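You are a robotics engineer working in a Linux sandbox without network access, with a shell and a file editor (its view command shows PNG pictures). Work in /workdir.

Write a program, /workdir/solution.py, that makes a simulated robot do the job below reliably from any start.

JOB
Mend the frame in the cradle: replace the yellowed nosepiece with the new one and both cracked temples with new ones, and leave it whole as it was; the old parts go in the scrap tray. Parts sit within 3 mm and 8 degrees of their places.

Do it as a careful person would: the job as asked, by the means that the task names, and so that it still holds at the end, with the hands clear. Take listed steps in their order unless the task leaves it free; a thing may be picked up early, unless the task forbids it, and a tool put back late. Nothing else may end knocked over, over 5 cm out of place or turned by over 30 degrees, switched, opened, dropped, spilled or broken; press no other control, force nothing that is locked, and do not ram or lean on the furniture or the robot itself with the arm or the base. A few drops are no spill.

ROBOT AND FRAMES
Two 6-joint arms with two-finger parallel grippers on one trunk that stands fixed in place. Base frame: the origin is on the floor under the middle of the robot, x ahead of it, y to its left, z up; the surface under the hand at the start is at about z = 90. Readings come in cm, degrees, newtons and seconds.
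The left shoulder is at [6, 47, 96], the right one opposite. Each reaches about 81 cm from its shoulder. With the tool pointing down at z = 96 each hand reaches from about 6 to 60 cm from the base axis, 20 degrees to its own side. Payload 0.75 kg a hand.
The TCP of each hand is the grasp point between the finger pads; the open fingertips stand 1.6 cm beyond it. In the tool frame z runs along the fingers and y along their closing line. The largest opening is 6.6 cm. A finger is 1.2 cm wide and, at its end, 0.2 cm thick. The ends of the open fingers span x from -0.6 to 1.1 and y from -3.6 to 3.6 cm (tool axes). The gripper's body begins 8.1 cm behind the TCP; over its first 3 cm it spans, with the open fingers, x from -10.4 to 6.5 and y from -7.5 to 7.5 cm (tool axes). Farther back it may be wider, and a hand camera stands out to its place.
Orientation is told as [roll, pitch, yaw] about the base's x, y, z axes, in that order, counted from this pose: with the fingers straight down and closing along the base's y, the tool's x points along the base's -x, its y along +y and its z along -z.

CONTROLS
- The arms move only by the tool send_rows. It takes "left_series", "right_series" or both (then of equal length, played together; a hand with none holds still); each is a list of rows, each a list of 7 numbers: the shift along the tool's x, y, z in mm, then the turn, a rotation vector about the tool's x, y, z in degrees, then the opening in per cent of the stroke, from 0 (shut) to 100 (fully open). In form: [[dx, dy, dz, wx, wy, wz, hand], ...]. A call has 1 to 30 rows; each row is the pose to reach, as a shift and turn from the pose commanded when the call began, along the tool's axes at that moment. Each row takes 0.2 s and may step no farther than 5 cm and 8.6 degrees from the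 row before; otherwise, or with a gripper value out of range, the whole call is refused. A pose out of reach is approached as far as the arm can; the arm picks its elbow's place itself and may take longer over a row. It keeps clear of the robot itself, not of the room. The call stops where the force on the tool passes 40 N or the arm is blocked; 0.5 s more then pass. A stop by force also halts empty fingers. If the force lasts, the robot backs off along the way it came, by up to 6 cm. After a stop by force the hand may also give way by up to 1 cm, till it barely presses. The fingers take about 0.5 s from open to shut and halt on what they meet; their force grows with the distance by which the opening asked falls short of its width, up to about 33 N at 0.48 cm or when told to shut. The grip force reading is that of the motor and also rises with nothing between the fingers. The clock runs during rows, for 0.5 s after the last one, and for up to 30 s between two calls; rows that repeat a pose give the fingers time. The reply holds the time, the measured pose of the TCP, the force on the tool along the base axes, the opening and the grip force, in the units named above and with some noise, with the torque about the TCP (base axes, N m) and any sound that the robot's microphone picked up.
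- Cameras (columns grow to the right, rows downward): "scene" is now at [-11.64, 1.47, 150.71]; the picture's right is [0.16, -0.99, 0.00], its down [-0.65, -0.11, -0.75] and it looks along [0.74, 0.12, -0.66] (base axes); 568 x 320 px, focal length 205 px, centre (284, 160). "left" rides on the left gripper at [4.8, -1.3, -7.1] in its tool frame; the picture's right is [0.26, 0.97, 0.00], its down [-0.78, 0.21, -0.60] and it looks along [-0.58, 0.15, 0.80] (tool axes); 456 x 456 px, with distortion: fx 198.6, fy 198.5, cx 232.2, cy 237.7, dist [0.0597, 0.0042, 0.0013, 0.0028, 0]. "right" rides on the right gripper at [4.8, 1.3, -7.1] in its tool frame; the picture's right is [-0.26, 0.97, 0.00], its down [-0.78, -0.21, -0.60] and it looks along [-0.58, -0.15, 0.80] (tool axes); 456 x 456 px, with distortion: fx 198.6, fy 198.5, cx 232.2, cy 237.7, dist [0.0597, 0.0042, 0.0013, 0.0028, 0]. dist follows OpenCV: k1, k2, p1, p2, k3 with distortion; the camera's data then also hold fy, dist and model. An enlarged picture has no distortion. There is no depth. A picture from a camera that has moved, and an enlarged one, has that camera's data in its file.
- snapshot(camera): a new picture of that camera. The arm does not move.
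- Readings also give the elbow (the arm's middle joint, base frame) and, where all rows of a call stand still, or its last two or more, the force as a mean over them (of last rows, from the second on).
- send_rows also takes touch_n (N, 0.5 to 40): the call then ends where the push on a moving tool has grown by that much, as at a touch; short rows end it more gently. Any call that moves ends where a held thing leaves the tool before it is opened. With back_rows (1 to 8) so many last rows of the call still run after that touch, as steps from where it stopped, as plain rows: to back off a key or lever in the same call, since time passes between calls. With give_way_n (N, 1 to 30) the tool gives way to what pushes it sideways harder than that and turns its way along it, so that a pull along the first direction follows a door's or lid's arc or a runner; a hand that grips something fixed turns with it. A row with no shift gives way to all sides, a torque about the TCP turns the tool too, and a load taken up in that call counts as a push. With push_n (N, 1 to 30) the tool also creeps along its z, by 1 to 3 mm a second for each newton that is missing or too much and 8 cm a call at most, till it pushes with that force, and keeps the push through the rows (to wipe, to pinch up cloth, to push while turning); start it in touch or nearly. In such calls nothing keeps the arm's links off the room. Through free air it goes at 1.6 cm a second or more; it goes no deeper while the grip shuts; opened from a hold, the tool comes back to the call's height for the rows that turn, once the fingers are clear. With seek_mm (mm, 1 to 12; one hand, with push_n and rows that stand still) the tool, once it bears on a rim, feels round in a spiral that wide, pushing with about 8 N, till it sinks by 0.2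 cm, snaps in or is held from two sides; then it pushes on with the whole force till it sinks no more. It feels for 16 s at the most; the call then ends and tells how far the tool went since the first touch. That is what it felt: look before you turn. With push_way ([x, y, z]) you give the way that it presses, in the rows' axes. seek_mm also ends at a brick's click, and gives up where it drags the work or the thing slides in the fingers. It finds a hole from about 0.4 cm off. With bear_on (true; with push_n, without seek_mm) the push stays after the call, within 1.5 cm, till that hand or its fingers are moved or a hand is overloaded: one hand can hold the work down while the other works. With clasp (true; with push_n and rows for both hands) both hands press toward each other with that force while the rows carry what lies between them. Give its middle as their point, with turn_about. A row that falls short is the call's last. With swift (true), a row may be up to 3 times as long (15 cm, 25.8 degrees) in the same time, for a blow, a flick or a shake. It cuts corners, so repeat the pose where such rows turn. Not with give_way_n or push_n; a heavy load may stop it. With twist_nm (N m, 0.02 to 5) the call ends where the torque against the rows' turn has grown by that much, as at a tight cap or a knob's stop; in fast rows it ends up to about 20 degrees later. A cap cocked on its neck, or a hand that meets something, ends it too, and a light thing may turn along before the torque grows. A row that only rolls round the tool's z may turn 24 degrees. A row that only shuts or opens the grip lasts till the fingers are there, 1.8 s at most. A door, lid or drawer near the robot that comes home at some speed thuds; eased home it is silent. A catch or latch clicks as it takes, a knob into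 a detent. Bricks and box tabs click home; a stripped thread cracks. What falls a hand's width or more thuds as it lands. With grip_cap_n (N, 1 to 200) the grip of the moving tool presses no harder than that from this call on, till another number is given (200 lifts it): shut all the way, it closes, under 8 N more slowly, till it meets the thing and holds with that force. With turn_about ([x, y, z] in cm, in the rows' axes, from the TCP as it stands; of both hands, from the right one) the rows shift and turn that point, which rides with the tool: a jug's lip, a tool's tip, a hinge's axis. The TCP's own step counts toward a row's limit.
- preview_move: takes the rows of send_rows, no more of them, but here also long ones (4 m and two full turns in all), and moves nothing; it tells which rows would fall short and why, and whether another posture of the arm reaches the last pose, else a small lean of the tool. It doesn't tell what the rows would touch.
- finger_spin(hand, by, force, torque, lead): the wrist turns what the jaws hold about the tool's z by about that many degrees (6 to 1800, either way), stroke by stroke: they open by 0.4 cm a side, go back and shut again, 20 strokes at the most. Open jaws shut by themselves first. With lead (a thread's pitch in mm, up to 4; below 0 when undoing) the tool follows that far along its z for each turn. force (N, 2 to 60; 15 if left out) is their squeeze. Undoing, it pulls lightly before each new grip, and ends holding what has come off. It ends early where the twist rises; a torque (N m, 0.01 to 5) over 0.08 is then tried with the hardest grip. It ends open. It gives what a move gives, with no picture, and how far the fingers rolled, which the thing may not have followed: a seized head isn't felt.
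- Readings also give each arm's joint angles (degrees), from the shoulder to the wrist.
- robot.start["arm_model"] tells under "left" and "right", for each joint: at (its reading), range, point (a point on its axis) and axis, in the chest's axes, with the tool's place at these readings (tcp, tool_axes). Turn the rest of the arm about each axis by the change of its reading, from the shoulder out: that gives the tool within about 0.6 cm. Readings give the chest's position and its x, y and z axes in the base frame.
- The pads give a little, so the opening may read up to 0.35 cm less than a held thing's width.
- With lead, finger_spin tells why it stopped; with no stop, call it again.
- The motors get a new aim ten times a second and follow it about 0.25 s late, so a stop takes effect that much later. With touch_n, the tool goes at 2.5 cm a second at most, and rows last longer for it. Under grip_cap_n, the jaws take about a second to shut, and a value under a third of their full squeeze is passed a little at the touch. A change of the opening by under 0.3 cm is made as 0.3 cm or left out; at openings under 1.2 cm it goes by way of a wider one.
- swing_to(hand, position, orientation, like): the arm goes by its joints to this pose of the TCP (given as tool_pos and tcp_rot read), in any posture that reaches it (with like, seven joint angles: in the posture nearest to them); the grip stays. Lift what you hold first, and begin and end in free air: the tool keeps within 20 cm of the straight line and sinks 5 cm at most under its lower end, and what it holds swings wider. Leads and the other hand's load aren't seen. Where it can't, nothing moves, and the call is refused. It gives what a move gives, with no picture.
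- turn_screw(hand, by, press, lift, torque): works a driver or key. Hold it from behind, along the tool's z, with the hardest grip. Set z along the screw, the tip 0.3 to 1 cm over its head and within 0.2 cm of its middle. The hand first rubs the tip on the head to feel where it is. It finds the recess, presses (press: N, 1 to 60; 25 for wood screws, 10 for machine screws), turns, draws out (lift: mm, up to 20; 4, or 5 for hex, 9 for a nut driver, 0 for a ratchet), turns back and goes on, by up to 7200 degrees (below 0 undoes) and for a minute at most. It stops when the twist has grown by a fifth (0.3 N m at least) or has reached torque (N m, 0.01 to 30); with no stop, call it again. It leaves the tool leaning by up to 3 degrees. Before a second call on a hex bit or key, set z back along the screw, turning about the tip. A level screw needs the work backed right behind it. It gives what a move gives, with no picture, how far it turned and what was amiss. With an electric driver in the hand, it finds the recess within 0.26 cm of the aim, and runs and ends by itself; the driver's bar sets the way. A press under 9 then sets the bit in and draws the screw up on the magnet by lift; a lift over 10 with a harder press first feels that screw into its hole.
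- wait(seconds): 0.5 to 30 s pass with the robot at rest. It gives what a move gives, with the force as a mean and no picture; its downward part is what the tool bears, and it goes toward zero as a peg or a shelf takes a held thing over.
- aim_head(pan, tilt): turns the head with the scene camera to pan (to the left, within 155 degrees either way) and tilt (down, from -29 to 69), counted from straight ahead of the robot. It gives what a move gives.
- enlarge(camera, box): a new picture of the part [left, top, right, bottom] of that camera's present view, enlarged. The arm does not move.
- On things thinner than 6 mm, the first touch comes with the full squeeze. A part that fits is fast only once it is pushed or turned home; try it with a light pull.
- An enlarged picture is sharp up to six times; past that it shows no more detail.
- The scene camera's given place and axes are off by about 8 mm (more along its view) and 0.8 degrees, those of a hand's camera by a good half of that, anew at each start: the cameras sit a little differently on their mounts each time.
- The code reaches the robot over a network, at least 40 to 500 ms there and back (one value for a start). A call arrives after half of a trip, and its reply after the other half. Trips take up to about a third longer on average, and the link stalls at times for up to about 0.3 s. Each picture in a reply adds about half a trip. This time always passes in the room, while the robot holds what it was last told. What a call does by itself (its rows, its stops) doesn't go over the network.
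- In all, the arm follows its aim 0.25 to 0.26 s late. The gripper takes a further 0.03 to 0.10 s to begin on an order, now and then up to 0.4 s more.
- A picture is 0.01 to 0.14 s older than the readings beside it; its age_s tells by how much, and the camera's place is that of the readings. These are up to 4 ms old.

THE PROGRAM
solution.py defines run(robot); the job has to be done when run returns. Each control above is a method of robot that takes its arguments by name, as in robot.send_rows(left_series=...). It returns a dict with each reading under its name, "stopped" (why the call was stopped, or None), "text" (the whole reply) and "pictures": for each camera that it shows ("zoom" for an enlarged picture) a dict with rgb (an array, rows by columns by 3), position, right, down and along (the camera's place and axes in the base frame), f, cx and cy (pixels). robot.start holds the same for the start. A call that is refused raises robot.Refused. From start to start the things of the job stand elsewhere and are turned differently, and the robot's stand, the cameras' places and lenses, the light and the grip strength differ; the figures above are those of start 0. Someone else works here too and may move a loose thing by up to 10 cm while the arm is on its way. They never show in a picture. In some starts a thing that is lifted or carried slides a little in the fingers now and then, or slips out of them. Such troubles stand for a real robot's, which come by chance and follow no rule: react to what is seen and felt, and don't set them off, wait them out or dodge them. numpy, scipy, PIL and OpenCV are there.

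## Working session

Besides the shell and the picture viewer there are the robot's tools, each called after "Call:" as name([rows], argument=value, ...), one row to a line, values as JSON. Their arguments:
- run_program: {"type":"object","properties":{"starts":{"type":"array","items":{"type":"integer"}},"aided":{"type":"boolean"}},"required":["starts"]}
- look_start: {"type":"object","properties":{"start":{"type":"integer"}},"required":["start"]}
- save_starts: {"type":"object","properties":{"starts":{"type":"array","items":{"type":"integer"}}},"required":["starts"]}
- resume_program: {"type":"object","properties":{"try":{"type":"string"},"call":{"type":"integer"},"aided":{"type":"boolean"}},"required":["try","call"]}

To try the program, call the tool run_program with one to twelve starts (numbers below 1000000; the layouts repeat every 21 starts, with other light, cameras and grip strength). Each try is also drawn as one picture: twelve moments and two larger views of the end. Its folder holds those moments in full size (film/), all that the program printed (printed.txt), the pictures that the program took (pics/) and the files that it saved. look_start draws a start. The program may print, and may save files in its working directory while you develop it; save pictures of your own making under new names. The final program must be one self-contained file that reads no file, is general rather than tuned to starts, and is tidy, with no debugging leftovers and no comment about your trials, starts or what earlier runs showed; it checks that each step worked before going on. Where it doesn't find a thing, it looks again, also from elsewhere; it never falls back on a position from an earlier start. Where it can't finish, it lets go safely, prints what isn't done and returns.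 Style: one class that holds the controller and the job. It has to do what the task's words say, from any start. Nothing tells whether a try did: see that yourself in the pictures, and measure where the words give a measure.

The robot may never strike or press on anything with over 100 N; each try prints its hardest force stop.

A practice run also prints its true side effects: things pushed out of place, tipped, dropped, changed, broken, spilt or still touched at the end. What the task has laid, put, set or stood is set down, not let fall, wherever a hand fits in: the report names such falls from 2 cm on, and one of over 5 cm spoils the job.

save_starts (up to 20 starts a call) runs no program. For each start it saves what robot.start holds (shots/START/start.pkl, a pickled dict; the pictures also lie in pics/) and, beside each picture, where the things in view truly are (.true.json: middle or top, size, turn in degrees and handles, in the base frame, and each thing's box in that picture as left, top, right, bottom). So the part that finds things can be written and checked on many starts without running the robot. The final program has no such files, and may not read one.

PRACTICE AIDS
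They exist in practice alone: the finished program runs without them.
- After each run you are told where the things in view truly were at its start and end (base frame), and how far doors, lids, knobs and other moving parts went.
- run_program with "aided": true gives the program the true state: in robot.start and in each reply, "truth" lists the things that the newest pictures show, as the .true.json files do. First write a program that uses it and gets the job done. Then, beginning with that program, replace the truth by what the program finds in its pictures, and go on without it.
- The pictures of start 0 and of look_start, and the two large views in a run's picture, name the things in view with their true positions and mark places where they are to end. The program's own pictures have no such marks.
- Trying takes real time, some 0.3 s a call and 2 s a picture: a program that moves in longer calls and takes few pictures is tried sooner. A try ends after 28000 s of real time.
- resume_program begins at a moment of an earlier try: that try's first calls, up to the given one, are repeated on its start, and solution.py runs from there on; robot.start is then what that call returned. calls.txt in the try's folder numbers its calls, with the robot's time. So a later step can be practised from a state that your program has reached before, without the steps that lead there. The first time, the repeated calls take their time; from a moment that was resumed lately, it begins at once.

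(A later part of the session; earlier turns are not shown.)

```bash
cd /workdir; cat src/g_job.py
```

```text
    # ---- taking parts

    def close_on(self, arm, part, grip):
        """Go in along the fingers from the stand-off and grip."""
        T = part.at @ part.grips[grip]
        part.grip_cost[grip] += 0.3         # another try shall prefer another grip
        self.settle(arm, T @ shift(-2 * Z), 0.25)
        self.settle(arm, T, 0.2, 3)
        self.trim(arm, FINGERTIP, put(T, FINGERTIP), 0.13)
        self.fingers(arm, 0)
        if not 0.7 < self.gap(arm) / part.widths[grip] < 1.4:
            raise RuntimeError(f"the {arm.name} hand missed the {part.name}")

    def let_go(self, arm, place, away):
        part = self.unload(arm, place)
        self.fingers(arm, part.opening)
        self.line(arm, away)

    def touch_down(self, arm, T):
        """Set the shut fingers on something from above."""
        self.travel(arm, shift(2.3 * Z) @ T)
        self.settle(arm, shift(1.7 * Z) @ T, 0.3)
        self.settle(arm, shift(0.9 * Z) @ T, 0.2, 3)
        self.descend(arm, T, 0.6)
        return self.hand(arm)

    def lift_off(self, arm, T):
        """Wipe the fingertips off the frame.  If it clings and rises too, it doesn't move in their picture."""
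        def blue():
            return mask(view_of(self.call("snapshot", camera=arm.name)["pictures"][arm.name]), "blue")

        before = blue()
        for back in 0.9, 1.5, 2:
            self.line(arm, T @ shift(-back * Z), 0.5, free=False)
            self.line(arm, shift(1.6 * Z) @ T @ shift(-back * Z), free=False)
            after = blue()
            self.iou = np.minimum(before, after).sum() / (np.maximum(before, after).sum() + 1)  #DEV
            if np.minimum(before, after).sum() <= 0.48 * np.maximum(before, after).sum():
                return
            self.settle(arm, shift(0.9 * Z) @ T, 0.2, 3)
            self.descend(arm, T, 0.3)
        raise RuntimeError(f"the frame clings to the {arm.name} hand")

    def pull(self, part):
        """Pull an old part out of its socket while the other hand holds the frame down."""
        self.park(*self.arms)
        plan = self.plan_pull(part)
        arm, holder, grip = plan.arm, plan.arm.other, part.at @ part.grips[plan.grip]
        self.fingers(arm, part.opening)
        self.take_bearings(arm, grip)
        self.park(arm)
        self.fingers(holder, 0)
        self.take_bearings(holder, plan.hold)
        hold = self.touch_down(holder, plan.hold)
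        self.bear(holder, hold, FINGERTIP, -10 * Z, 4)
        self.travel(arm, grip @ STAND_OFF)
        self.locate(arm, rough=False)
        self.close_on(arm, part, plan.grip)
        T, self.sounds = self.hand(arm), ""
        peg = put(inv(T), part.at[:3, 3])
        for force in range(4, 33, 2):
            self.bear(holder, hold, FINGERTIP, -min(plan.lever * force + 5, 30) * Z)
            self.bear(arm, T, peg, force * Z)
            if "pop" in self.sounds or put(self.hand(arm), peg)[2] - part.at[2, 3] > 1:
                break
        if "pop" not in self.sounds:
            self.settle(arm, T, 0.2)
            raise RuntimeError(f"the {part.name} didn't come out")
        part.at = self.hand(arm) @ inv(T) @ part.at
        self.load(arm, part)
        self.line(arm, shift(3 * Z) @ T, free=False)
        self.bear(holder, hold, FINGERTIP, 0 * Z, 4)
        self.lift_off(holder, hold)

    def pick(self, part):
        """Pick a part off the bench or the board; returns the plan that it was taken by."""
        carrier = self.board if part.place == "board" else part
        self.park(*self.arms)
        if carrier.at is None or (carrier is self.board and not self.recognise(None, carrier, 1.5)):
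            self.search(carrier)
        measured_by = None
        for _ in range(5):
            plan = self.plan_fetch(part)
            if plan.score == -np.inf:
                raise RuntimeError(f"there is no way to take the {part.name}")
            arm = plan.arm
            self.fingers(arm, part.opening)
            if arm is not measured_by:
                measured_by = arm if self.inspect(arm, carrier) else None
                continue
            self.travel(arm, part.at @ part.grips[plan.grip] @ STAND_OFF)
            if self.recognise(arm, part):
                self.close_on(arm, part, plan.grip)
                self.load(arm, part)
                self.line(arm, shift(3 * Z) @ self.hand(arm), 0.6, free=False)
                return plan
            part.grip_cost[plan.grip] += 0.3
            measured_by = None
        raise RuntimeError(f"the {part.name} isn't where it was seen")

    def set_down(self, arm, T, place, height=3):
        """Lower the hand to a pose, or until it touches, and let go."""
        self.settle(arm, shift(0.6 * height * Z) @ T, 0.3)
        self.descend(arm, T, 0.2)
        self.let_go(arm, place, shift(height * Z) @ T)

    def lay_aside(self, arm, spot):
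        T = spot @ inv(arm.load.in_hand)
        self.travel(arm, shift(3 * Z) @ T)
        self.set_down(arm, T, "bench")

    def fetch(self, part):
        """Get a part into a hand that can take it to where it belongs; returns that hand."""
        for _ in range(3):
            if part.place != "hand":
                plan = self.pick(part)
                if plan.spot is not None:
                    self.lay_aside(plan.arm, plan.spot)
            if part.place == "hand":
                return next(arm for arm in self.arms if arm.load is part)
        raise RuntimeError(f"the {part.name} can't be gripped as it is needed")

    def discard(self, arm):
        """Lay the held part in the scrap tray, which is looked for again once the hand is over it."""
        part = arm.load
        self.park(arm.other)
        for _ in range(3):
            T, tray = self.drop_pose(arm, part, part.in_hand)[0], self.tray.at
            if T is None:
                break
            self.travel(arm, shift(6 * Z) @ T)
            if not (self.recognise(arm, self.tray) or self.recognise(None, self.tray)):
                self.search(self.tray)
            elif length(put(self.tray.at, self.tray.marks) - put(tray, self.tray.marks)).max() < 1.5:
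                self.set_down(arm, self.tray.at @ inv(tray) @ T, "tray", 6)
                part.at = None
                return
        raise RuntimeError(f"the {part.name} can't be laid in the scrap tray")

    # ---- fitting parts

    def sight_load(self, arm):
        """Measure the held part, which may have slid in the fingers, against the frame with both cameras."""
        part, views = arm.load, []
        for eye in self.arms:
            whole = self.locate(eye, rough=False) or self.locate(eye)
            if whole is None:
                return False
            view, local = self.look(eye, put(self.held(arm), part.near_peg), 14), inv(self.hand(arm))
            in_front = [box for box in whole.hide if (put(local, box)[:, 1] * (local @ whole.T)[1, 3]).max() > 0]
            view.T, view.hide = whole.T, in_front + boxes_of(self.parts)
            views.append(view)
        seen = fit_held(part, self.hand(arm), views, self.seat(part))
        self.views, self.seen = views, seen  #DEV
        if seen.share - seen.wrong < 0.42:
            return False
        part.in_hand = inv(self.hand(arm)) @ seen.T
        return True

    def offset(self, arm):
        """Where the tip of the held part's peg is from the mouth of its socket."""
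        return put(inv(self.seat(arm.load)) @ self.held(arm), -arm.load.peg * Z)

    def over_seat(self, arm, height):
        """The hand's pose that holds the peg's tip that high over the socket's mouth."""
        part = arm.load
        return self.seat(part) @ shift((height + part.peg) * Z) @ inv(part.in_hand)

    def sight_peg(self, arm):
        """See where the held part's peg has got to; returns its tip in the hand's axes."""
        if not any(self.sight_load(arm) for _ in range(2)):
            raise RuntimeError(f"the {arm.load.name} isn't seen well in the hand")
        return put(arm.load.in_hand, -arm.load.peg * Z)

    def enter(self, arm, aside):
        """Line the peg up with the wrist and lower it with the shoulder alone; tells whether it went in."""
        goal = put(self.seat(arm.load), (*aside, -0.42))
        self.line(arm, self.over_seat(arm, 0.55))
        tip = self.sight_peg(arm)
        for _ in range(3):
            self.trim(arm, tip, goal, 0.06, SHOULDER_JOINT)
            q, dip = self.joints(arm), self.reach_with(arm, SHOULDER_JOINT, tip, goal)[0]
            self.command(arm, q + arm.lead + np.linspace(0, 1, 5)[1:, None] * (dip + np.sign(dip) * arm.slack))
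            tip = self.sight_peg(arm)
            if length(self.offset(arm)[:2]) > 0.35:
                break
            if self.offset(arm)[2] < -0.1:
                return True
        self.line(arm, shift(0.7 * Z) @ self.hand(arm), free=False)
        return False

    def insert(self, arm):
        """Guide the held part's peg into its socket and press it home."""
        part = arm.load
        self.park(arm.other)
        self.fingers(arm.other, STROKE)
        self.take_bearings(arm, self.over_seat(arm, 0))
        self.travel(arm, self.over_seat(arm, 2.5))
        for T in self.lookouts(arm, self.over_seat(arm, 0)):
            self.travel(arm.other, T)
            if self.sight_load(arm):
                break
        self.line(arm, self.over_seat(arm, 1.6))
        self.sight_peg(arm)
        if not any(self.enter(arm, aside) for aside in ((0, 0), (0, 0.07), (0, -0.07), (0.07, 0), (-0.07, 0))):
            raise RuntimeError(f"the peg of the {part.name} doesn't find its socket")
        T = shift((self.seat(part) - self.held(arm))[:3, 3]) @ self.hand(arm) if part.top else self.over_seat(arm, -part.peg)
        home = self.push_home(arm, T, part.in_hand[:3, 3], 6 if part.top else 30)
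        if not home and not part.top:
            raise RuntimeError(f"the {part.name} didn't snap home")
        self.let_go(arm, "seat" if home else "socket", self.hand(arm) @ STAND_OFF)
        part.at = self.seat(part)

    def push_home(self, arm, T, point, most):
        """Press down ever harder until the peg snaps in; tells whether it did."""
        self.sounds = ""
        for force in range(3, most + 1, 3):
            stopped = not self.bear(arm, T, point, -force * Z)
            if stopped or "snap" in self.sounds or put(self.hand(arm), point)[2] < put(T, point)[2] - 0.8:
                break
        self.bear(arm, self.hand(arm), point, -3 * Z, 3)
        return "snap" in self.sounds

    def press(self, part):
        """Press a part that sits loose in its socket home with the shut fingertips."""
        arm, T = self.plan_press(part)
        self.park(arm.other)
        self.take_bearings(arm, T)
        self.fingers(arm, 0)
        T = self.touch_down(arm, T)
        home = self.push_home(arm, T, put(inv(T), put(part.at, part.top * Z)), 30)
        self.lift_off(arm, T)
        if not home:
            self.fingers(arm, STROKE)
            self.take_bearings(arm, T)
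            part.place = "socket" if self.recognise(arm, part) else "bench"
            raise RuntimeError(f"the {part.name} didn't snap home")
        part.place = "seat"

    # ---- the job

    def take_off(self, part):
        """Pull an old part, scrap it, and see that it lies in the tray and not beside it."""
        if part.place == "seat":
            self.pull(part)
        if part.place != "tray":
            self.discard(self.fetch(part))
        self.park(*self.arms)
        if self.glance(part) or not self.shows(part, placed(self.tray.at, [TRAY_INSIDE])):
            part.place = "bench"
            raise RuntimeError(f"the {part.name} isn't seen in the scrap tray")

    def put_on(self, part):
        """Fit a new part, and see that it stays on the frame."""
        if part.place not in ("socket", "seat"):
            self.insert(self.fetch(part))
        if part.place == "socket":
            self.press(part)
        if not self.shows(part, placed(part.at, part.bulk)):
            raise RuntimeError(f"the {part.name} isn't seen on the frame")

    def empty_hands(self):
        """Lay what is still held on a free patch of the bench."""
        for arm in self.arms:
            if arm.load:
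                self.park(arm.other)
                floors = self.frame.at @ pose(about(Z, 90), np.c_[grid((-8, 8), (0, -6, 6), (0,)).T])
                T = min((self.drop_pose(arm, arm.load, arm.load.in_hand, floor) for floor in floors),
                        key=lambda drop: drop[1])[0]
                if T is None:
                    raise RuntimeError(f"there is no place to lay the {arm.load.name}")
                self.travel(arm, shift(6 * Z) @ T)
                self.set_down(arm, T, "bench", 6)

    def recover(self):
        """Stop pressing, let go of what is still fast and back away."""
        for arm in self.arms:
            self.bear(arm, self.hand(arm), FINGERTIP, 0 * Z, 3)
            if not arm.load:
                self.fingers(arm, max(arm.opening, 2.2))
            self.line(arm, shift(2 * Z) @ self.hand(arm) @ (np.eye(4) if arm.load else STAND_OFF), free=False)

    def attempt(self, step, *arguments):
        """Try a step a few times; tells whether it worked.  Whatever goes wrong, the hands back away."""
        for _ in range(4):
            try:
                step(*arguments)
                return True
            except Exception as trouble:
                print(trouble)
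                if not isinstance(trouble, RuntimeError): print(traceback.format_exc()[-900:])  #DEV
            with suppress(RuntimeError, self.robot.Refused):
                self.recover()
        return False

    def steps(self):
        """The job's steps; a new part is put on only where the old one has come off."""
        def free(*parts):
            return [part for part in parts if all(old.seat != part.seat or old.place != "seat" for old in self.old)]

        nose, right, left = self.new
        yield from product([self.take_off], self.old)
        yield from product([self.put_on], free(nose))
        left_first = self.board.at is not None and self.ease(left, right) > self.ease(right, left) + 0.5
        yield from product([self.put_on], free(left, right) if left_first else free(right, left))

    def mend(self):
        done = []
        if self.attempt(self.survey):
            for step, part in self.steps():
                if self.attempt(step, part):
                    done.append(part)
                elif not self.attempt(self.empty_hands):
                    break
                self.attempt(self.frame_astray)  #DEV
        self.attempt(self.park, *self.arms)
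        for part in others(self.old, done):
            print(f"Not done: the {part.name} isn't in the scrap tray.")
        for part in others(self.new, done):
            print(f"Not done: the {part.name} isn't fitted.")
```

```bash
cd /workdir; cat src/d_core.py
```

```text
# ------------------------------------------------------------------------------- the job


class Mender:
    """The controller and the job.  A step that goes wrong raises RuntimeError and is tried again."""

    def __init__(self, robot):
        self.robot = robot
        self.now = dict(robot.start)
        self.lenses = dict(robot.start["pictures"])
        self.sounds = ""
        self.left, self.right = self.arms = [arm_model(name) for name in ("left", "right")]
        for arm, other in zip(self.arms, self.arms[::-1]):
            arm.other, arm.believed = other, arm_model(arm.name)
            arm.doubt = np.diag(np.square([1.5, 1, 1.2, 3, 2, 2, 1, 1, 0.3]))   # of errors and shoulder
            arm.checked_at = self.joints(arm)       # joint angles at the last measurement
            arm.mount = np.eye(4)                   # error of the camera's place in the hand
            arm.calibrated = False
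            arm.slack = SLACK.copy()
            arm.lead = np.zeros(6)                  # how far each joint's command is ahead
            arm.opening = STROKE
            arm.load = None                         # the part in the hand
        self.frame, self.tray, self.board = spectacle_frame(), scrap_tray(), spares_board()
        self.old = [temple("cracked left temple", "pale blue", "left"),
                    temple("cracked right temple", "pale blue", "right"), nosepiece("yellowed nosepiece", "yellow")]
        self.new = [nosepiece("new nosepiece", "white"),
                    temple("new right temple", "blue", "right"), temple("new left temple", "blue", "left")]
        self.parts = self.old + self.new
        for part, place in zip(self.parts, ("seat", "seat", "seat", "bench", "board", "board")):
            part.place, part.scrap = place, place == "seat"
        self.bench = Bag(name="bench", at=shift(BENCH * Z), bulk=[span(15, 100, -90, 90, -10, 0)])
        self.clutter = Bag(name="clutter", at=shift(BENCH * Z), bulk=[span(24, 100, -90, 90, 0, 16)])

    # ---- readings

    def call(self, control, **arguments):
        reply = getattr(self.robot, control)(**arguments)
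        self.now.update(reply)
        self.sounds += "".join(line for line in reply["text"].splitlines() if line.startswith("heard"))
        for arm in self.arms:
            if arm.load and self.gap(arm) < EMPTY:
                part = self.unload(arm, "bench")
                over_tray = (np.abs(put(inv(self.tray.at) @ part.at, part.middle)) < TRAY_INSIDE.max(0))[:2].all()
                if over_tray and part.scrap:
                    part.place = "tray"
                part.at, arm.lead = None, np.zeros(6) if reply.get("stopped") else arm.lead
                raise RuntimeError(f"the {part.name} slipped out of the {arm.name} hand")
        return reply

    def reading(self, arm):
        R = Rotation.from_euler("xyz", self.now[arm.name + "_tcp_rot"], degrees=True).as_matrix()
        return pose(R @ FINGERS_DOWN, self.now[arm.name + "_tool_pos"])

    def joints(self, arm):
        return joints_for(arm.believed, self.reading(arm))

    def hand(self, arm):
        return hand_at(arm, self.joints(arm))

    def gap(self, arm):
        return self.now[arm.name + "_finger_gap"]

    def held(self, arm):
        """The pose of the part in a hand."""
        return self.hand(arm) @ arm.load.in_hand

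    def load(self, arm, part):
        """Count a part as held; a temple squares up between the pads."""
        part.in_hand = inv(self.hand(arm)) @ part.at
        if not part.top:
            part.in_hand = part.in_hand @ pose(about(Z, (heading(part.in_hand[1]) + 45) % 90 - 45))
        arm.load, part.at, part.place, part.handled, part.not_at = part, None, "hand", True, []

    def unload(self, arm, place):
        part = arm.load
        part.at, part.place, arm.load = self.held(arm), place, None
        return part

    def seat(self, part):
        return self.frame.at @ SEATS[part.seat]

    # ---- motion

    def send(self, arm, steps, **options):
        """Rows to poses that are given in the axes of the hand's last command."""
        share = float(100 * arm.opening / STROKE)
        rows = [[*map(float, T[:3, 3] * 10), *map(float, angle(T)), share] for T in steps]
        return self.call("send_rows", **{arm.name + "_series": rows}, **options)

    def command(self, arm, aims, **options):
        """Command these joint angles in turn; tells whether nothing stopped them."""
        last = self.joints(arm) + arm.lead
        aims = np.concatenate([self.between(arm, a, b, 1.3) for a, b in zip([last, *aims], aims)])
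        for rows in np.array_split(aims, (len(aims) + 29) // 30):
            steps, last = inv(hand_at(arm.believed, last)) @ hand_at(arm.believed, rows), rows[-1]
            if self.send(arm, steps, **options)["stopped"]:
                arm.lead = np.zeros(6)
                return False
            arm.lead = last - self.joints(arm)
        return True

    def play(self, arm, path, free=True, **options):
        """Follow joint angles, commanding each joint ahead by its dead band, which free moves learn."""
        for part in np.array_split(path, (len(path) + 26) // 27):
            begin, before = self.joints(arm), arm.lead
            lead, anchor, aims = before, begin, []
            for q in part:
                moves = np.abs(q - anchor) > (0.04, 0.04, 0.05, 0.1, 0.1, 0.1)
                lead = np.where(moves, np.sign(q - anchor) * arm.slack, lead)
                anchor = np.where(moves, q, anchor)
                aims.append(anchor + lead)
            if not self.command(arm, aims, **options):
                return False
            end = self.joints(arm)
            went = (end - begin) * np.sign(lead) > 0.15
            if free and np.abs(end - begin).max() < 12:
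                short = np.clip((anchor - end) * np.sign(lead), -0.5, 0.5)
                turned = went & (lead * before < -0.8 * arm.slack ** 2)
                arm.slack = np.clip(arm.slack + 0.15 * turned * short, 0.4 * SLACK, 2 * SLACK)
            arm.lead = np.clip(np.where(went, lead * 2, arm.lead), -arm.slack, arm.slack)
        return True

    def line(self, arm, goal, step=1.5, **options):
        """Move straight to a pose."""
        T = self.hand(arm)
        way, swing = goal[:3, 3] - T[:3, 3], angle(goal @ inv(T))
        t = np.linspace(0, 1, int(max(length(way) / step, length(swing) / 4)) + 2)[1:, None]
        poses = pose(turn(t * swing) @ T[:3, :3], T[:3, 3] + t * way)
        return self.play(arm, joints_for(arm, np.array([within_reach(arm, T) for T in poses])), **options)

    def settle(self, arm, goal, within, tries=2):
        """Move straight to a pose and correct until the fingertips are there."""
        for _ in range(tries):
            if not self.line(arm, goal):
                raise RuntimeError(f"the {arm.name} hand was stopped on its way")
            miss = length(put(self.hand(arm), FINGERTIP) - put(goal, FINGERTIP))
            if miss < within:
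                return
        if miss > within + 0.5:
            raise RuntimeError(f"the {arm.name} hand doesn't get to its place")

    def reach_with(self, arm, joints, point, goal):
        """The change of some joints that takes a point of the hand nearest to the goal, and their levers."""
        here = put(self.hand(arm), point)
        lever = levers(arm, self.joints(arm), here)[:3] * joints
        return np.linalg.solve(lever.T @ lever + 0.001 * np.eye(6), lever.T @ (goal - here)), lever

    def trim(self, arm, point, goal, within, later=0):
        """Correct sideways with the wrist while the big joints rest, since their jerks are the larger.

        What the joints in later can do is left for them.
        """
        self.command(arm, [self.joints(arm) + arm.lead * WRIST_JOINTS])
        self.misses = []  #DEV
        for _ in range(8):
            arm.lead *= WRIST_JOINTS
            change, lever = self.reach_with(arm, WRIST_JOINTS + later, point, goal)
            self.misses.append(length(lever[:2] @ (change * WRIST_JOINTS)))  #DEV
            if length(lever[:2] @ (change * WRIST_JOINTS)) < within:
                return
            self.play(arm, [self.joints(arm) + change * WRIST_JOINTS])

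    def descend(self, arm, T, beyond):
        """Go down to a pose or a touch; the joints' friction alone can pass for a light one."""
        for touch in 4, 8:
            if put(self.hand(arm), FINGERTIP)[2] > put(T, FINGERTIP)[2] + 0.25:
                self.line(arm, shift(-beyond * Z) @ T, 0.4, free=False, touch_n=touch)

    def bear(self, arm, goal, point, force, rows=2):
        """Hold a pose and wind the joints up so that a point exerts the force."""
        q, begin = joints_for(arm, within_reach(arm, goal)), self.joints(arm) + arm.lead
        wind = np.degrees(force @ levers(arm, q, put(goal, point))[:3]) / STIFFNESS
        return self.command(arm, np.linspace(begin, q + wind, rows + 1)[1:])

    def fingers(self, arm, opening):
        """Open or shut the fingers.  A grip is eased first, or what it holds would spring out."""
        if opening != arm.opening:
            holding = arm.opening == 0 and self.gap(arm) > EMPTY
            for cap in (8, 1) if holding else ():
                self.send(arm, [np.eye(4)] * 2, grip_cap_n=cap)
            arm.opening = opening
            self.send(arm, [np.eye(4)] * 2, grip_cap_n=1 if holding else 200)

    # ---- keeping clear

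    def body(self, arm, opening=None):
        """The boxes of a hand, of its fingertips and of its load, in the hand's axes."""
        opening = self.gap(arm) if opening is None else opening
        load = placed(arm.load.in_hand, arm.load.bulk) if arm.load else []
        return hand_shape(arm, opening) + fingertip_shape(opening) + load

    def bulk(self, arm, T=None, opening=None):
        """The boxes of a hand and its forearm in the room."""
        forearm, T = links_at(arm, self.joints(arm) if T is None else joints_for(arm, T))
        return placed(T, self.body(arm, opening)) + [put(forearm, FOREARM_SHAPE)]

    def room(self, *without):
        return boxes_of(others([self.bench, self.clutter, self.frame, self.tray, self.board, *self.parts], without))

    def gaps(self, arm, q, body, room):
        """The clearance of the hand and its forearm at each row of joint angles."""
        forearm, T = links_at(arm, q)
        axis = put(forearm, np.outer(np.arange(0, FOREARM + 1, 3), Z))
        return np.minimum(clearance(body, T, room), distance(axis, room) - 3.5)

    def free_space(self, arm, poses, body, room, moves=()):
        """The clearance at each pose; -inf where it, or a move from it, is out of reach."""
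        gaps = np.full(len(poses), -np.inf)
        if len(poses):
            good = np.min([reserve(arm, shift(move) @ poses) for move in (0 * Z, *moves)], 0) > 1
            if good.any():
                gaps[good] = self.gaps(arm, joints_for(arm, poses[good]), solid(body), solid(room))
        return gaps

    def between(self, arm, a, b, pace=1):
        """Joint angles from a to b in steps that make good rows."""
        T = hand_at(arm, np.linspace(a, b, 9))
        way = length(np.diff(T[:, :3, 3], axis=0)).max()
        swing = max(length(angle(U @ inv(V))) for U, V in zip(T[1:], T))
        return np.linspace(a, b, int(8 / pace * max(way / 2.8, swing / 6, np.abs(b - a).max() / 64)) + 2)[1:]

    def route(self, arm, goal, margin, sideways):
        """Joint angles of a way to the goal that keeps the margin, except near its ends."""
        body, room = solid(self.body(arm)), solid(self.room() + self.bulk(arm.other))
        ends = np.array([self.joints(arm), joints_for(arm, goal)])
        poses, tight = hand_at(arm, ends), self.gaps(arm, ends, body, room)
        known = {}

        def free(a, b):
            if (*a, *b) not in known:
                q = np.linspace(a, b, 2 * len(self.between(arm, a, b)) + 1)
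                away = length(hand_at(arm, q)[:, None, :3, 3] - poses[:, :3, 3])
                need = np.minimum((tight - 0.2 + 0.04 * margin * away).min(1), margin)
                known[(*a, *b)] = (self.gaps(arm, q, body, room) >= need).all()
            return known[(*a, *b)]

        stops = []
        for q, T in zip(ends, poses):
            inward = (arm.shoulder - T[:3, 3]) * (1, 1, 0) / length(arm.shoulder - T[:3, 3])
            aside = [0 * Z, 9 * inward] + [sideways * v for v in (X, -X, Y, -Y) if sideways]
            near = np.array([shift(up * Z - back * T[:3, 2] + way) @ T
                             for up, back, way in product((0, 5, 11, 19), (0, 5, 11), aside)])[1:]
            stops.append([q, *joints_for(arm, near[reserve(arm, near) > -3])])
        ways = [np.array([ends[0], a, b, ends[1]]) for a, b in product(*stops)]
        for way in sorted(ways, key=lambda w: length(np.diff(w, axis=0) * (3, 3, 2, 1, 1, 0.5)).sum()):
            if free(*way[:2]) and free(*way[2:]) and free(*way[1:3]):
                return np.concatenate([self.between(arm, a, b) for a, b in zip(way, way[1:])])
        return None

    def travel(self, arm, goal):
        """Go to a pose in free air round everything that is known."""
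        for margin, sideways in (3.5, 0), (2.2, 0), (2.2, 4), (1.2, 2):
            path = self.route(arm, goal, margin, sideways)
            if path is not None:
                if not self.play(arm, path):
                    raise RuntimeError(f"the {arm.name} arm was stopped on its way")
                return
        raise RuntimeError(f"the {arm.name} arm has no free way")

    def park(self, *arms):
        """Take the hands out of the way and out of the head's view."""
        for arm in arms:
            T = pose(pointing(-45 * arm.side, 10), (26, 38 * arm.side, BENCH + 28))
            if length(self.hand(arm)[:3, 3] - T[:3, 3]) > 6:
                self.travel(arm, T)
```

```bash
cd /workdir; cat src/e_see.py; cat dev/hooks.py
```

```text
    # ---- seeing

    def enlarge(self, camera, uv, border):
        size = np.array(self.lenses[camera]["rgb"].shape[1::-1])
        low, high = np.clip(uv.min(0), 0, size), np.clip(uv.max(0), 0, size)
        half = size / 2 * np.clip(((high - low + 2 * border) / size).max(), 1 / 6, 1)
        middle = np.clip((low + high) / 2, half, size - half)
        box = [int(v) for v in np.r_[middle - half, middle + half]]
        return self.call("enlarge", camera=camera, box=box)["pictures"]["zoom"]

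    def look(self, arm, points, border=14):
        """An enlarged picture that takes in the points, from a hand or (with None) from the head."""
        if arm is None:
            view = view_of(self.enlarge("scene", pixels(view_of(self.lenses["scene"]), points), border / 2))
            view.hide, view.from_head = self.bulk(self.left) + self.bulk(self.right), True
            return view
        lens, T = self.lenses[arm.name], self.hand(arm)
        local = put(inv(T @ arm.mount @ arm.camera), points)
        uv = local[:, :2] / np.maximum(local[:, 2:], 0.5)
        uv = uv * (1 + lens["dist"][0] * np.minimum((uv * uv).sum(1, keepdims=True), 3))
        picture = self.enlarge(arm.name, uv * lens["f"] + (lens["cx"], lens["cy"]), border)
        view = view_of(picture, T @ arm.mount @ inv(self.reading(arm)))
        view.hide = self.screens(arm) + self.bulk(arm.other)[:9]
        return view

    def screens(self, arm):
        """The boxes of the fingers, which stand in their camera's way."""
        return self.bulk(arm)[:2] + self.bulk(arm)[7:9]

    def cargo(self, arm):
        return placed(self.held(arm), arm.load.bulk) if arm.load else []

    def in_sight(self, arm, poses, points, screens, opening=None):
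        """For each pose of a hand, which of the points its camera sees past the screens."""
        camera, own = arm.mount @ arm.camera, self.body(arm, opening)
        local = put(inv(poses @ camera), points)
        return ((np.abs(local[..., :2]) < 0.98 * local[..., 2:]).all(-1)
                & ~blocked(camera[:3, 3], put(inv(poses), points), solid(own[:3] + own[7:9]))
                & ~blocked((poses @ camera)[:, None, :3, 3], points, solid(screens)))

    def watching(self, arm, point, R, far):
        """The hand's pose that shows a point from that far, clear of the fingers."""
        ahead = arm.camera[:3, 3] + np.multiply.outer(far, [-0.2, 0.08 * arm.side, 0.976])
        return pose(R, point) @ shift(-ahead)

    def small_things(self, *without):
        """The boxes of the parts, loose, fitted or held."""
        return boxes_of(others(self.parts, without)) + self.cargo(self.left) + self.cargo(self.right)

    def accounted_for(self, *without):
        """The boxes and shapes of all that is known to stand on the bench."""
        things = others([self.frame, self.tray, self.board], without)
        return boxes_of(things) + boxes_of(things, "shape") + self.small_things(*without)

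    # ---- measuring the hands

    def calibrate(self, arm):
        """Measure where the camera sits from the open fingers in its picture."""
        if arm.calibrated:
            return
        T, shape = self.hand(arm), fingertip_shape(self.gap(arm))
        view = self.look(arm, put(T, [FINGERTIP + 3.3 * Y, FINGERTIP - 3.3 * Y]), 45)
        view.hide, view.T = [], inv(T) @ view.T
        trials = near_and_far(view, np.eye(4), FINGERTIP, (0,), np.arange(0.8, 1.21, 0.025))
        rough = slide(shape, trials, view, "black", view.f / 5)[0]
        seen = fit(shape, shift(put(rough, FINGERTIP) - FINGERTIP), [view], "black",
                   (1, 1, 1, 0.3, 0.3, 0.3), prior=np.eye(4), pivot=view.T[:3, 3])
        if seen.share > 0.5:
            arm.mount, arm.calibrated = inv(seen.T) @ arm.mount, True

    def learn(self, arm, true_hand, point, noise):
        """Kalman step for the arm's errors, from its pose as measured against a point of the work."""
        q = self.joints(arm)
        drift = np.minimum(0.03 + 0.01 * np.abs(q - arm.checked_at).max(), 0.35)
        doubt = arm.doubt + np.diag(np.square([0.3 * drift] + [drift] * 5 + [0.05] * 3))
        H = np.c_[levers(arm, q, point), np.eye(6, 3)]
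        noise = noise + np.diag(np.square([0.015, 0.015, 0.015, 0.15, 0.3, 0.15]))
        gain = doubt @ H.T @ np.linalg.inv(H @ doubt @ H.T + noise)
        change = np.zeros(9)
        for _ in range(3):
            move = true_hand @ inv(self.hand(arm))
            step = gain @ (np.r_[put(move, point) - point, angle(move)] + H @ change) - change
            arm.error, arm.shoulder, change = arm.error + step[:6], arm.shoulder + step[6:], change + step
        arm.doubt, arm.checked_at = doubt - gain @ H @ doubt, q

    def frame_in_sight(self, arm, poses, screens):
        points = put(self.frame.at, self.frame.marks)
        return self.in_sight(arm, poses, points, self.room(self.bench, self.frame) + screens)

    def locate(self, arm, rough=True):
        """Measure the hand against the frame; returns the corrected view, or None."""
        frame, move = self.frame, np.eye(4)
        seen = self.frame_in_sight(arm, self.hand(arm)[None], self.bulk(arm.other))[0]
        marks = frame.marks[seen] if seen.sum() > 5 else frame.marks
        view = self.look(arm, put(frame.at, marks), 30 if rough else 14)
        eye, middle, own = view.T, put(frame.at, marks.mean(0)), self.screens(arm) + self.cargo(arm)
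        ridges = [ridge for ridge, out in CRADLE_RIDGES if (put(inv(frame.at), eye[:3, 3]) - ridge[0]) @ out > 0]
        world = self.bulk(arm.other)[:-1] + boxes_of(self.parts) + placed(frame.at, ridges)
        for spread in (None, (2, 2, 2, 6, 6, 6), (1, 1, 1, 3, 3, 3)) if rough else [(0.4, 0.4, 0.4, 1, 1, 1)]:
            view.T, view.hide = move @ eye, placed(move, own) + world
            seen = (fit(frame.shape, frame.at, [view], "blue", spread, pivot=marks.mean(0)) if spread else
                    Bag(T=slide(frame.shape, near_and_far(view, frame.at, middle), view, "blue", view.f / 5)[0]))
            move = frame.at @ inv(seen.T) @ move
        if seen.share < 0.55 or seen.count < 80:
            return None
        self.learn(arm, move @ self.hand(arm), middle, seen.doubt)
        view.T, view.hide = move @ eye, self.screens(arm) + self.bulk(arm.other)[:9]
        return view

    def take_bearings(self, arm, near):
        """Measure the hand against the frame in a posture like the one it is about to work in."""
        back, up, aside, pitch = grid((3, 6, 9, 13), (0, 2.5, 6), (0, -4, 4), (0, -15, 15))
        R = near[:3, :3] @ about(Y, pitch)
        poses = pose(R, near[:3, 3] - back[:, None] * R[..., 2] + np.outer(up, Z) + aside[:, None] * R[..., 1])
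        gaps = self.free_space(arm, poses, self.body(arm), self.room() + self.bulk(arm.other))
        shown = self.frame_in_sight(arm, poses, self.bulk(arm.other)).mean(1)
        merit = (np.minimum(shown, 0.7) + 0.1 * np.minimum(gaps, 3)
                 - 0.008 * length(poses[:, :3, 3] - near[:3, 3]) - 0.004 * np.abs(pitch))
        for T in spread_out(poses, np.where(gaps > 1.2, merit, -np.inf), 4):
            self.travel(arm, T)
            if self.locate(arm):
                return
        raise RuntimeError(f"the {arm.name} hand's camera doesn't find the frame")

    def first_bearings(self, arm):
        """Measure the hand against the frame from so high up that its unknown error does no harm."""
        yaw, tilt, far = grid(range(-90, 91, 15), range(0, 61, 10), (28, 33))
        poses = self.watching(arm, put(self.frame.at, LENS_TOP * Z), pointing(yaw, tilt), far)
        gaps = self.free_space(arm, poses, self.body(arm), self.room() + self.bulk(arm.other))
        shown = self.frame_in_sight(arm, poses, self.bulk(arm.other)).mean(1)
        merit = shown + 0.2 * np.minimum(gaps, 6) - 0.01 * far - 0.02 * np.maximum(15 - reserve(arm, poses), 0)
        for T in spread_out(poses, np.where(gaps > 3.5, merit, -np.inf), 4):
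            self.travel(arm, T)
            if self.locate(arm):
                return
        raise RuntimeError(f"the {arm.name} hand's camera doesn't find the frame")

    # ---- finding things

    def note(self, thing, seen):
        """Take over the pose of a thing, and of the parts that it carries, if it was seen well."""
        if seen.share < thing.sure or seen.count < 15:
            return False
        thing.at, thing.rest = seen.T, getattr(seen, "rest", thing.rest)
        for part in self.parts:
            if part.place == "seat" and thing is self.frame:
                part.at = self.seat(part)
            if part.place == "board" and thing is self.board:
                part.at = thing.at @ HOLDERS[part.seat]
        return True

    def close_up(self, arm, thing, points):
        view = self.look(arm, points)
        view.hide += self.small_things(thing)
        return view

    def recognise(self, arm, thing, reach=0):
        """Look whether a thing is where it was, or within reach of there."""
        points = put(thing.at, thing.marks)
        view = self.close_up(arm, thing, np.concatenate([points + reach * way for way in (X, -X, Y, -Y)]))
        if reach:
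            return self.note(thing, match(view, thing, points.mean(0), reach))
        if thing.place == "board":
            return self.note(thing, fit_in_holder(view, thing))
        return self.note(thing, refit(view, thing, thing.rest, thing.at, 0.5))

    def scan(self, arm, thing, points):
        """Look for a thing wherever its colour shows between the points."""
        view = self.look(arm, points, 0)
        view.hide += self.accounted_for(thing)
        radius = length(thing.marks - thing.marks.mean(0)).max()
        best = Bag(share=0, count=0)
        for middle in islice(blobs(view, thing.colour, radius, points), 8):
            if arm is None and any(length(middle - place) < 2 for place in thing.not_at):
                continue
            view = self.close_up(arm, thing, middle + (radius + 1) * np.array([X, -X, Y, -Y]))
            best = max(best, match(view, thing, middle, 1 + radius / 2), key=worth)
            if best.share > thing.sure + 0.15:
                break
        return self.note(thing, best)

    def regions(self):
        """The corners of the part of the bench where things are looked for, then those of its pieces."""
        middle, half = ((42, 0, BENCH), (18, 45, 0)) if self.frame.at is None else (put(self.frame.at, -2 * X), (16, 31, 0))
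        square = CORNERS[::2]
        pieces = [square * (0.55, 0.27, 0) + (x, y, 0) for y, x in product((0, -0.38, 0.38, -0.75, 0.75), (0.45, -0.45))]
        return [middle + corners * half for corners in [square, *pieces]]

    def glance(self, thing, thorough=False):
        """Look for a thing from the head."""
        return any(self.scan(None, thing, points) for points in self.regions()[:None if thorough else 1])

    def overviews(self, arm, points, far):
        """Poses from which a hand's camera looks steeply down on the points, the best first."""
        yaw, tilt, spin, far = grid(range(-150, 181, 30), range(0, 51, 10), (0, 180), (far, 1.3 * far, 1.7 * far))
        poses = self.watching(arm, points.mean(0), pointing(yaw, tilt, spin), far)
        gaps = self.free_space(arm, poses, self.body(arm), self.room() + self.bulk(arm.other))
        poses, gaps = poses[gaps > 1.5], gaps[gaps > 1.5]
        sight = (poses @ arm.camera)[:, :3, 3] - points.mean(0)
        screens = [box for box in self.room(self.bench) if distance(points[None], solid([box]))[0] > 0.2]
        shown = self.in_sight(arm, poses, points, screens).mean(1)
        return spread_out(poses, 2 * shown + 2 * sight[:, 2] / length(sight) - 0.02 * length(sight)
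                          + 0.1 * np.minimum(gaps, 4) - 0.002 * np.abs(joints_for(arm, poses) - self.joints(arm)).max(1), 3)

    def search(self, thing):
        """Look for a thing all over the work place: from the head, then from the hands."""
        self.park(*self.arms)
        thing.at = None
        if self.glance(thing, thorough=True):
            return
        for points in self.regions()[1:]:
            arm = self.nearest_arm(points.mean(0))
            self.park(arm.other)
            for T in self.overviews(arm, points, 24)[:1]:
                self.travel(arm, T)
                if self.scan(arm, thing, points):
                    return
        raise RuntimeError(f"the {thing.name} isn't found")

    def inspect(self, arm, thing):
        """Measure a thing from close by with the hand that is to take from it."""
        self.park(arm.other)
        points = put(thing.at, thing.marks)
        for T in self.overviews(arm, points, 13 + length(points - points.mean(0)).max()):
            self.travel(arm, T)
            if self.recognise(arm, thing, 1.5):
                return True
            if self.scan(arm, thing, points.mean(0) + 12 * np.array([X, -X, Y, -Y])):
                return False
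        thing.not_at.append(points.mean(0))
        self.search(thing)
        return False

    def shows(self, part, region):
        """Whether the head, or else a hand, sees some of a part's colour within convex pieces."""
        def seen_by(arm):
            view = self.look(arm, points, 20)
            pixel = (length(points.mean(0) - view.T[:3, 3]) / view.f) ** 2
            self.area = pixel * (mask(view, part.colour) * cover(view, region)).sum()  #DEV
            return pixel * (mask(view, part.colour) * cover(view, region)).sum() > 0.25

        points = np.concatenate(region)
        self.park(*self.arms)
        if seen_by(None):
            return True
        arm = self.nearest_arm(points.mean(0))
        for T in self.overviews(arm, points, 22):
            self.travel(arm, T)
            if seen_by(arm):
                return True
        return False

    def frame_astray(self):
        """Whether the head sees the frame away from where it lay in the cradle."""
        self.park(*self.arms)
        points = put(self.frame.at, self.frame.marks)
        seen = match(self.close_up(None, self.frame, points), self.frame, points.mean(0), 3)
        self.astray = seen.share, length(put(seen.T, self.frame.marks) - points).max()  #DEV
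        return seen.share > 0.6 and length(put(seen.T, self.frame.marks) - points).max() > 0.9

    def survey(self):
        """Get to know the cameras, the arms and the bench."""
        for arm in self.arms:
            self.calibrate(arm)
        self.park(*self.arms)
        for tilt in 50, 40, 58:
            self.call("aim_head", pan=0, tilt=tilt)
            self.lenses["scene"] = self.call("snapshot", camera="scene")["pictures"]["scene"]
            if all(thing.at is not None or self.glance(thing, thorough=True) for thing in (self.frame, self.board, self.tray)):
                break
        if self.frame.at is None:
            raise RuntimeError("the frame isn't found")
        self.glance(self.new[0])
        self.map_clutter()
        for arm in self.arms:
            self.calibrate(arm)
            if not arm.calibrated:
                raise RuntimeError(f"the {arm.name} hand's camera doesn't find its fingers")
            self.first_bearings(arm)
            self.park(arm)
        for thing in self.board, self.tray:
            if thing.at is None:
                self.search(thing)

    def map_clutter(self):
        """Box in whatever else lies behind the cradle, and keep out of the back of the bench."""
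        x, y, _ = self.frame.at[:3, 3]
        view = self.look(None, np.c_[grid((x + 5, x + 24), (y - 40, y + 40), (BENCH,)).T], 0)
        view.hide += self.accounted_for()
        self.clutter.bulk = [span(x + 24, 100, -90, 90, 0, 30)]
        for colour in "red", "blue", "black":
            for patch in patches(view, colour):
                low, high = patch.min(0), patch.max(0)
                if x + 6 < low[0] < x + 22 and low[1] < y + 45 and high[1] > y - 35:
                    self.clutter.bulk.append(span(low[0] - 0.3, high[0], low[1], high[1], 0, 5))


# ---- development hooks
import pickle, json, time, base64, zlib, traceback
from PIL import Image
np.set_printoptions(precision=2, suppress=True, linewidth=170)
QUIET = [0]
_call = Mender.call
def call(self, control, **a):
    self.ncall = getattr(self, 'ncall', 0) + 1
    class R:
        def __getattr__(s, n):
            def f(**k):
                rep = getattr(robot, n)(**k)
                if 'zoom' in rep.get('pictures', {}): self.pic = rep['pictures']['zoom']
                for l in rep['text'].split('\n'):
                    if n not in ('enlarge', 'snapshot') and not l.startswith(('time_s', 'left_', 'right_', 'chest', 'head pan')) and 'joints allow' not in l and 'stops so far' not in l: log('   >>', self.ncall, l[:170])
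                return rep
            return f
    robot = self.robot; self.robot = R()
    try: return _call(self, control, **a)
    finally: self.robot = robot
Mender.call = call
LOGF = []
def log(*a):
    if not LOGF: LOGF.append(open('log.txt', 'w') if CUR and hasattr(CUR[-1].robot, 'send_rows') else None)
    print(*a, file=LOGF[0], flush=True)
_fit = fit
def fit(*a, **k):
    r = _fit(*a, **k); fit.last = (round(float(r.share), 2), int(r.count)); return r
fit.last = None
def draw(view, pieces, im=None, col=(255, 0, 0)):
    im = np.clip(view.image, 0, 255).astype('u1') if im is None else im
    for u in outline(view, pieces, getattr(view, 'hide', ()), 3)[1]: im[int(u[1]):int(u[1]) + 2, int(u[0]):int(u[0]) + 2] = col
    return im
def describe(T):
    z = T[:3, 2]; yaw = heading(z); tilt = 180 - lean(T); M = pointing(yaw, tilt).T @ T[:3, :3]
    return '(%.1f %.1f %.1f | %.0f %.0f %.0f)' % (*put(T, FINGERTIP), yaw, tilt, heading(M[:, 0]))
def where(T): return None if T is None else '(%.2f %.2f %.2f | yaw %.0f lean %.0f)' % (*T[:3, 3], heading(T[:3, 0]), lean(T))
STATES = {}; CUR = []
def mark(m, name):
    d = {k: v for k, v in m.__dict__.items() if k not in ('robot', 'now', 'pic', 'lenses', 'views', 'seen')}
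    d['lenses'] = {k: {**p, 'rgb': np.zeros(p['rgb'].shape[:2] + (3,), 'u1')} for k, p in m.lenses.items()}
    STATES[name] = (m.ncall, base64.b64encode(zlib.compress(pickle.dumps(slim(d)))).decode())
    json.dump(STATES, open('states.json', 'w')); log('MARK', name, 'call', m.ncall, 't', m.now['time_s'], 'cpu %.0f' % time.process_time())
KEEP = ('at', 'place', 'rest', 'in_hand', 'handled')
def slim(d):
    out = {k: d[k] for k in ('lenses', 'sounds', 'ncall')}
    out['things'] = [{k: getattr(t, k) for k in KEEP if hasattr(t, k)} for t in (d['frame'], d['tray'], d['board'], *d['parts'])]
    out['clutter'] = d['clutter'].bulk
    out['arms'] = [{**{k: v for k, v in a.__dict__.items() if k not in ('other', 'load')}, 'load': a.load and a.load.name} for a in d['arms']]
    return out
def resume(robot):
    d = pickle.loads(zlib.decompress(base64.b64decode(STATE[1])))
    m = Mender(Bag(start={**robot.start, 'pictures': d['lenses']})); m.robot = robot; m.sounds, m.ncall, m.clutter.bulk = d['sounds'], d['ncall'], d['clutter']
    for t, v in zip((m.frame, m.tray, m.board, *m.parts), d['things']): t.__dict__.update(v)
    for a, v in zip(m.arms, d['arms']): a.__dict__.update(v); a.load = next((p for p in m.parts if p.name == v['load']), None)
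    return m
_init = Mender.__init__
def init(self, robot): _init(self, robot); self.ncall = 0; CUR.append(self)
Mender.__init__ = init
def run(robot):
    try: test(robot)
    except Exception:
        print(traceback.format_exc()[-900:])
    m = CUR[-1]; mark(m, 'end'); pickle.dump({k: v for k, v in m.now.items() if k != 'pictures'}, open('now.pkl', 'wb'))
def wrap(name, after=None, before=None):
    if not hasattr(Mender, name): return
    f = getattr(Mender, name)
    def g(self, *a, **k):
        if before: before(self, *a, **k)
        r = f(self, *a, **k)
        if after: after(self, r, *a, **k)
        return r
    setattr(Mender, name, g)
wrap('note', lambda m, r, t, seen: log('  note', m.ncall, t.name, r, '%.2f %d' % (seen.share, seen.count), where(getattr(seen, 'T', None))))
wrap('calibrate', lambda m, r, a: log('  calibrate', a.name, fit.last, a.mount[:3, 3], angle(a.mount)))
wrap('locate', before=lambda m, a, rough=True: setattr(a, 'was', put(m.hand(a), FINGERTIP)),
     after=lambda m, r, a, rough=True: log('  locate', m.ncall, a.name, r is not None, fit.last, put(m.hand(a), FINGERTIP) - a.was))
wrap('travel', before=lambda m, a, T: log('  travel', m.ncall + 1, a.name, describe(T)))
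VERB = [0]
def rel(m, arm):
    T = inv(m.seat(arm.load)) @ m.held(arm)
    return '%s %s' % (m.offset(arm), angle(T).round(1))
def show(m, arm, name):
    P = placed(m.held(arm), arm.load.shape)
    Image.fromarray(np.concatenate([draw(v, placed(m.frame.at, m.frame.shape), draw(v, P, None, (255, 255, 0))) for v in m.views], 1)).save(name + '.jpg', quality=88)
def after_sight(m, r, a, *k):
    log('  sight', m.ncall, r, '%.2f %d w%.2f' % (m.seen.share, m.seen.count, m.seen.wrong) if m.views else None, 'before', a.before, 'now', rel(m, a))
    if m.views: show(m, a, 'sight%03d' % m.ncall)
wrap('sight_load', after_sight, lambda m, a, *k: (setattr(a, 'before', m.offset(a)), setattr(m, 'views', None)))
wrap('plan_pull', lambda m, p, part: log('PULL', part.name, p.arm.name, describe(part.at @ part.grips[p.grip]), 'hold', describe(p.hold), 'lever %.1f gap %.1f score %.1f' % (p.lever, p.gap, p.score)))
wrap('plan_fetch', lambda m, p, part: p.score > -99 and log('FETCH', part.name, p.arm.name, p.grip, describe(part.at @ part.grips[p.grip]), 'spot', where(p.spot), 'score %.1f' % p.score))
wrap('close_on', lambda m, r, a, part, g: log('  gripped', m.ncall, m.gap(a), put(m.hand(a), FINGERTIP) - put(part.at @ part.grips[g], FINGERTIP)))
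wrap('bear', lambda m, r, a, T, p, f, *k: log('    bear', m.ncall, a.name, round(f[2]), put(m.hand(a), p) - put(T, p), m.now[a.name + '_ft_force']))
wrap('let_go', before=lambda m, a, place, away: log('  let go', m.ncall + 1, a.load.name, place, where(m.held(a)), 'low %.2f' % put(m.held(a), np.concatenate(a.load.shape))[:, 2].min()))
for _n in ('survey', 'pull', 'pick', 'discard', 'lay_aside', 'insert', 'press'):
    wrap(_n, lambda m, r, *a, _n=_n: mark(m, '%s%d' % (_n, m.ncall)))
_fit_held = fit_held
def fit_held(part, hand, views, seat):
    r = _fit_held(part, hand, views, seat)
    if LOGF and LOGF[0]:
        vs = [{**vars(v), 'masks': {}, 'image': cv2.imencode('.jpg', np.clip(v.image, 0, 255).astype('u1'), [1, 97, cv2.IMWRITE_JPEG_SAMPLING_FACTOR, cv2.IMWRITE_JPEG_SAMPLING_FACTOR_444])[1]} for v in views]
        pickle.dump(dict(name=part.name, in_hand=part.in_hand, hand=hand, views=vs, seat=seat, T=r.T), open('held%03d.pkl' % CUR[-1].ncall, 'wb'))
    return r
_print = print
def print(*a, **k):
    _print(*a, **k)
    if 'file' not in k and LOGF and LOGF[0]: _print('!!', *a, file=LOGF[0], flush=True)
wrap('lift_off', lambda m, r, a, T: log('  lift off', m.ncall, r, 'iou %.2f' % m.iou))
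wrap('trim', lambda m, r, a, p, g, w, later=0: log('  trim', m.ncall, np.array(m.misses), '->', put(m.hand(a), p) - g))
wrap('enter', lambda m, r, a, aside: log('  enter', m.ncall, r))
wrap('plan_press', lambda m, r, part: log('PRESS', r[0].name, describe(r[1]), 'reserve %.0f' % reserve(r[0], shift(2.5 * Z) @ r[1])))
wrap('touch_down', lambda m, r, a, T: log('  touch', m.ncall, put(r, FINGERTIP) - put(T, FINGERTIP)))
wrap('map_clutter', lambda m, r: log('  clutter', [(*b.min(0)[:2].round().astype(int).tolist(), *b.max(0)[:2].round().astype(int).tolist()) for b in m.clutter.bulk]))

wrap('shows', lambda m, r, part, region: log('  shows', m.ncall, part.name, r, 'area %.2f' % m.area))
LINES = []
wrap('line', lambda m, r, a, goal, *k, **kk: LINES.append('    line %d miss %s dq %s lead %s slack %s F %s' % (m.ncall, put(m.hand(a), FINGERTIP) - put(goal, FINGERTIP), m.joints(a) - joints_for(a, goal), a.lead, a.slack, m.now[a.name + '_ft_force'])))
_settle = Mender.settle
def settle(self, *a, **k):
    try: return _settle(self, *a, **k)
    except RuntimeError:
        for l in LINES[-4:]: log(l)
        raise
Mender.settle = settle
wrap('frame_astray', lambda m, r: log('  astray', m.ncall, r, '%.2f %.2f' % m.astray))
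```

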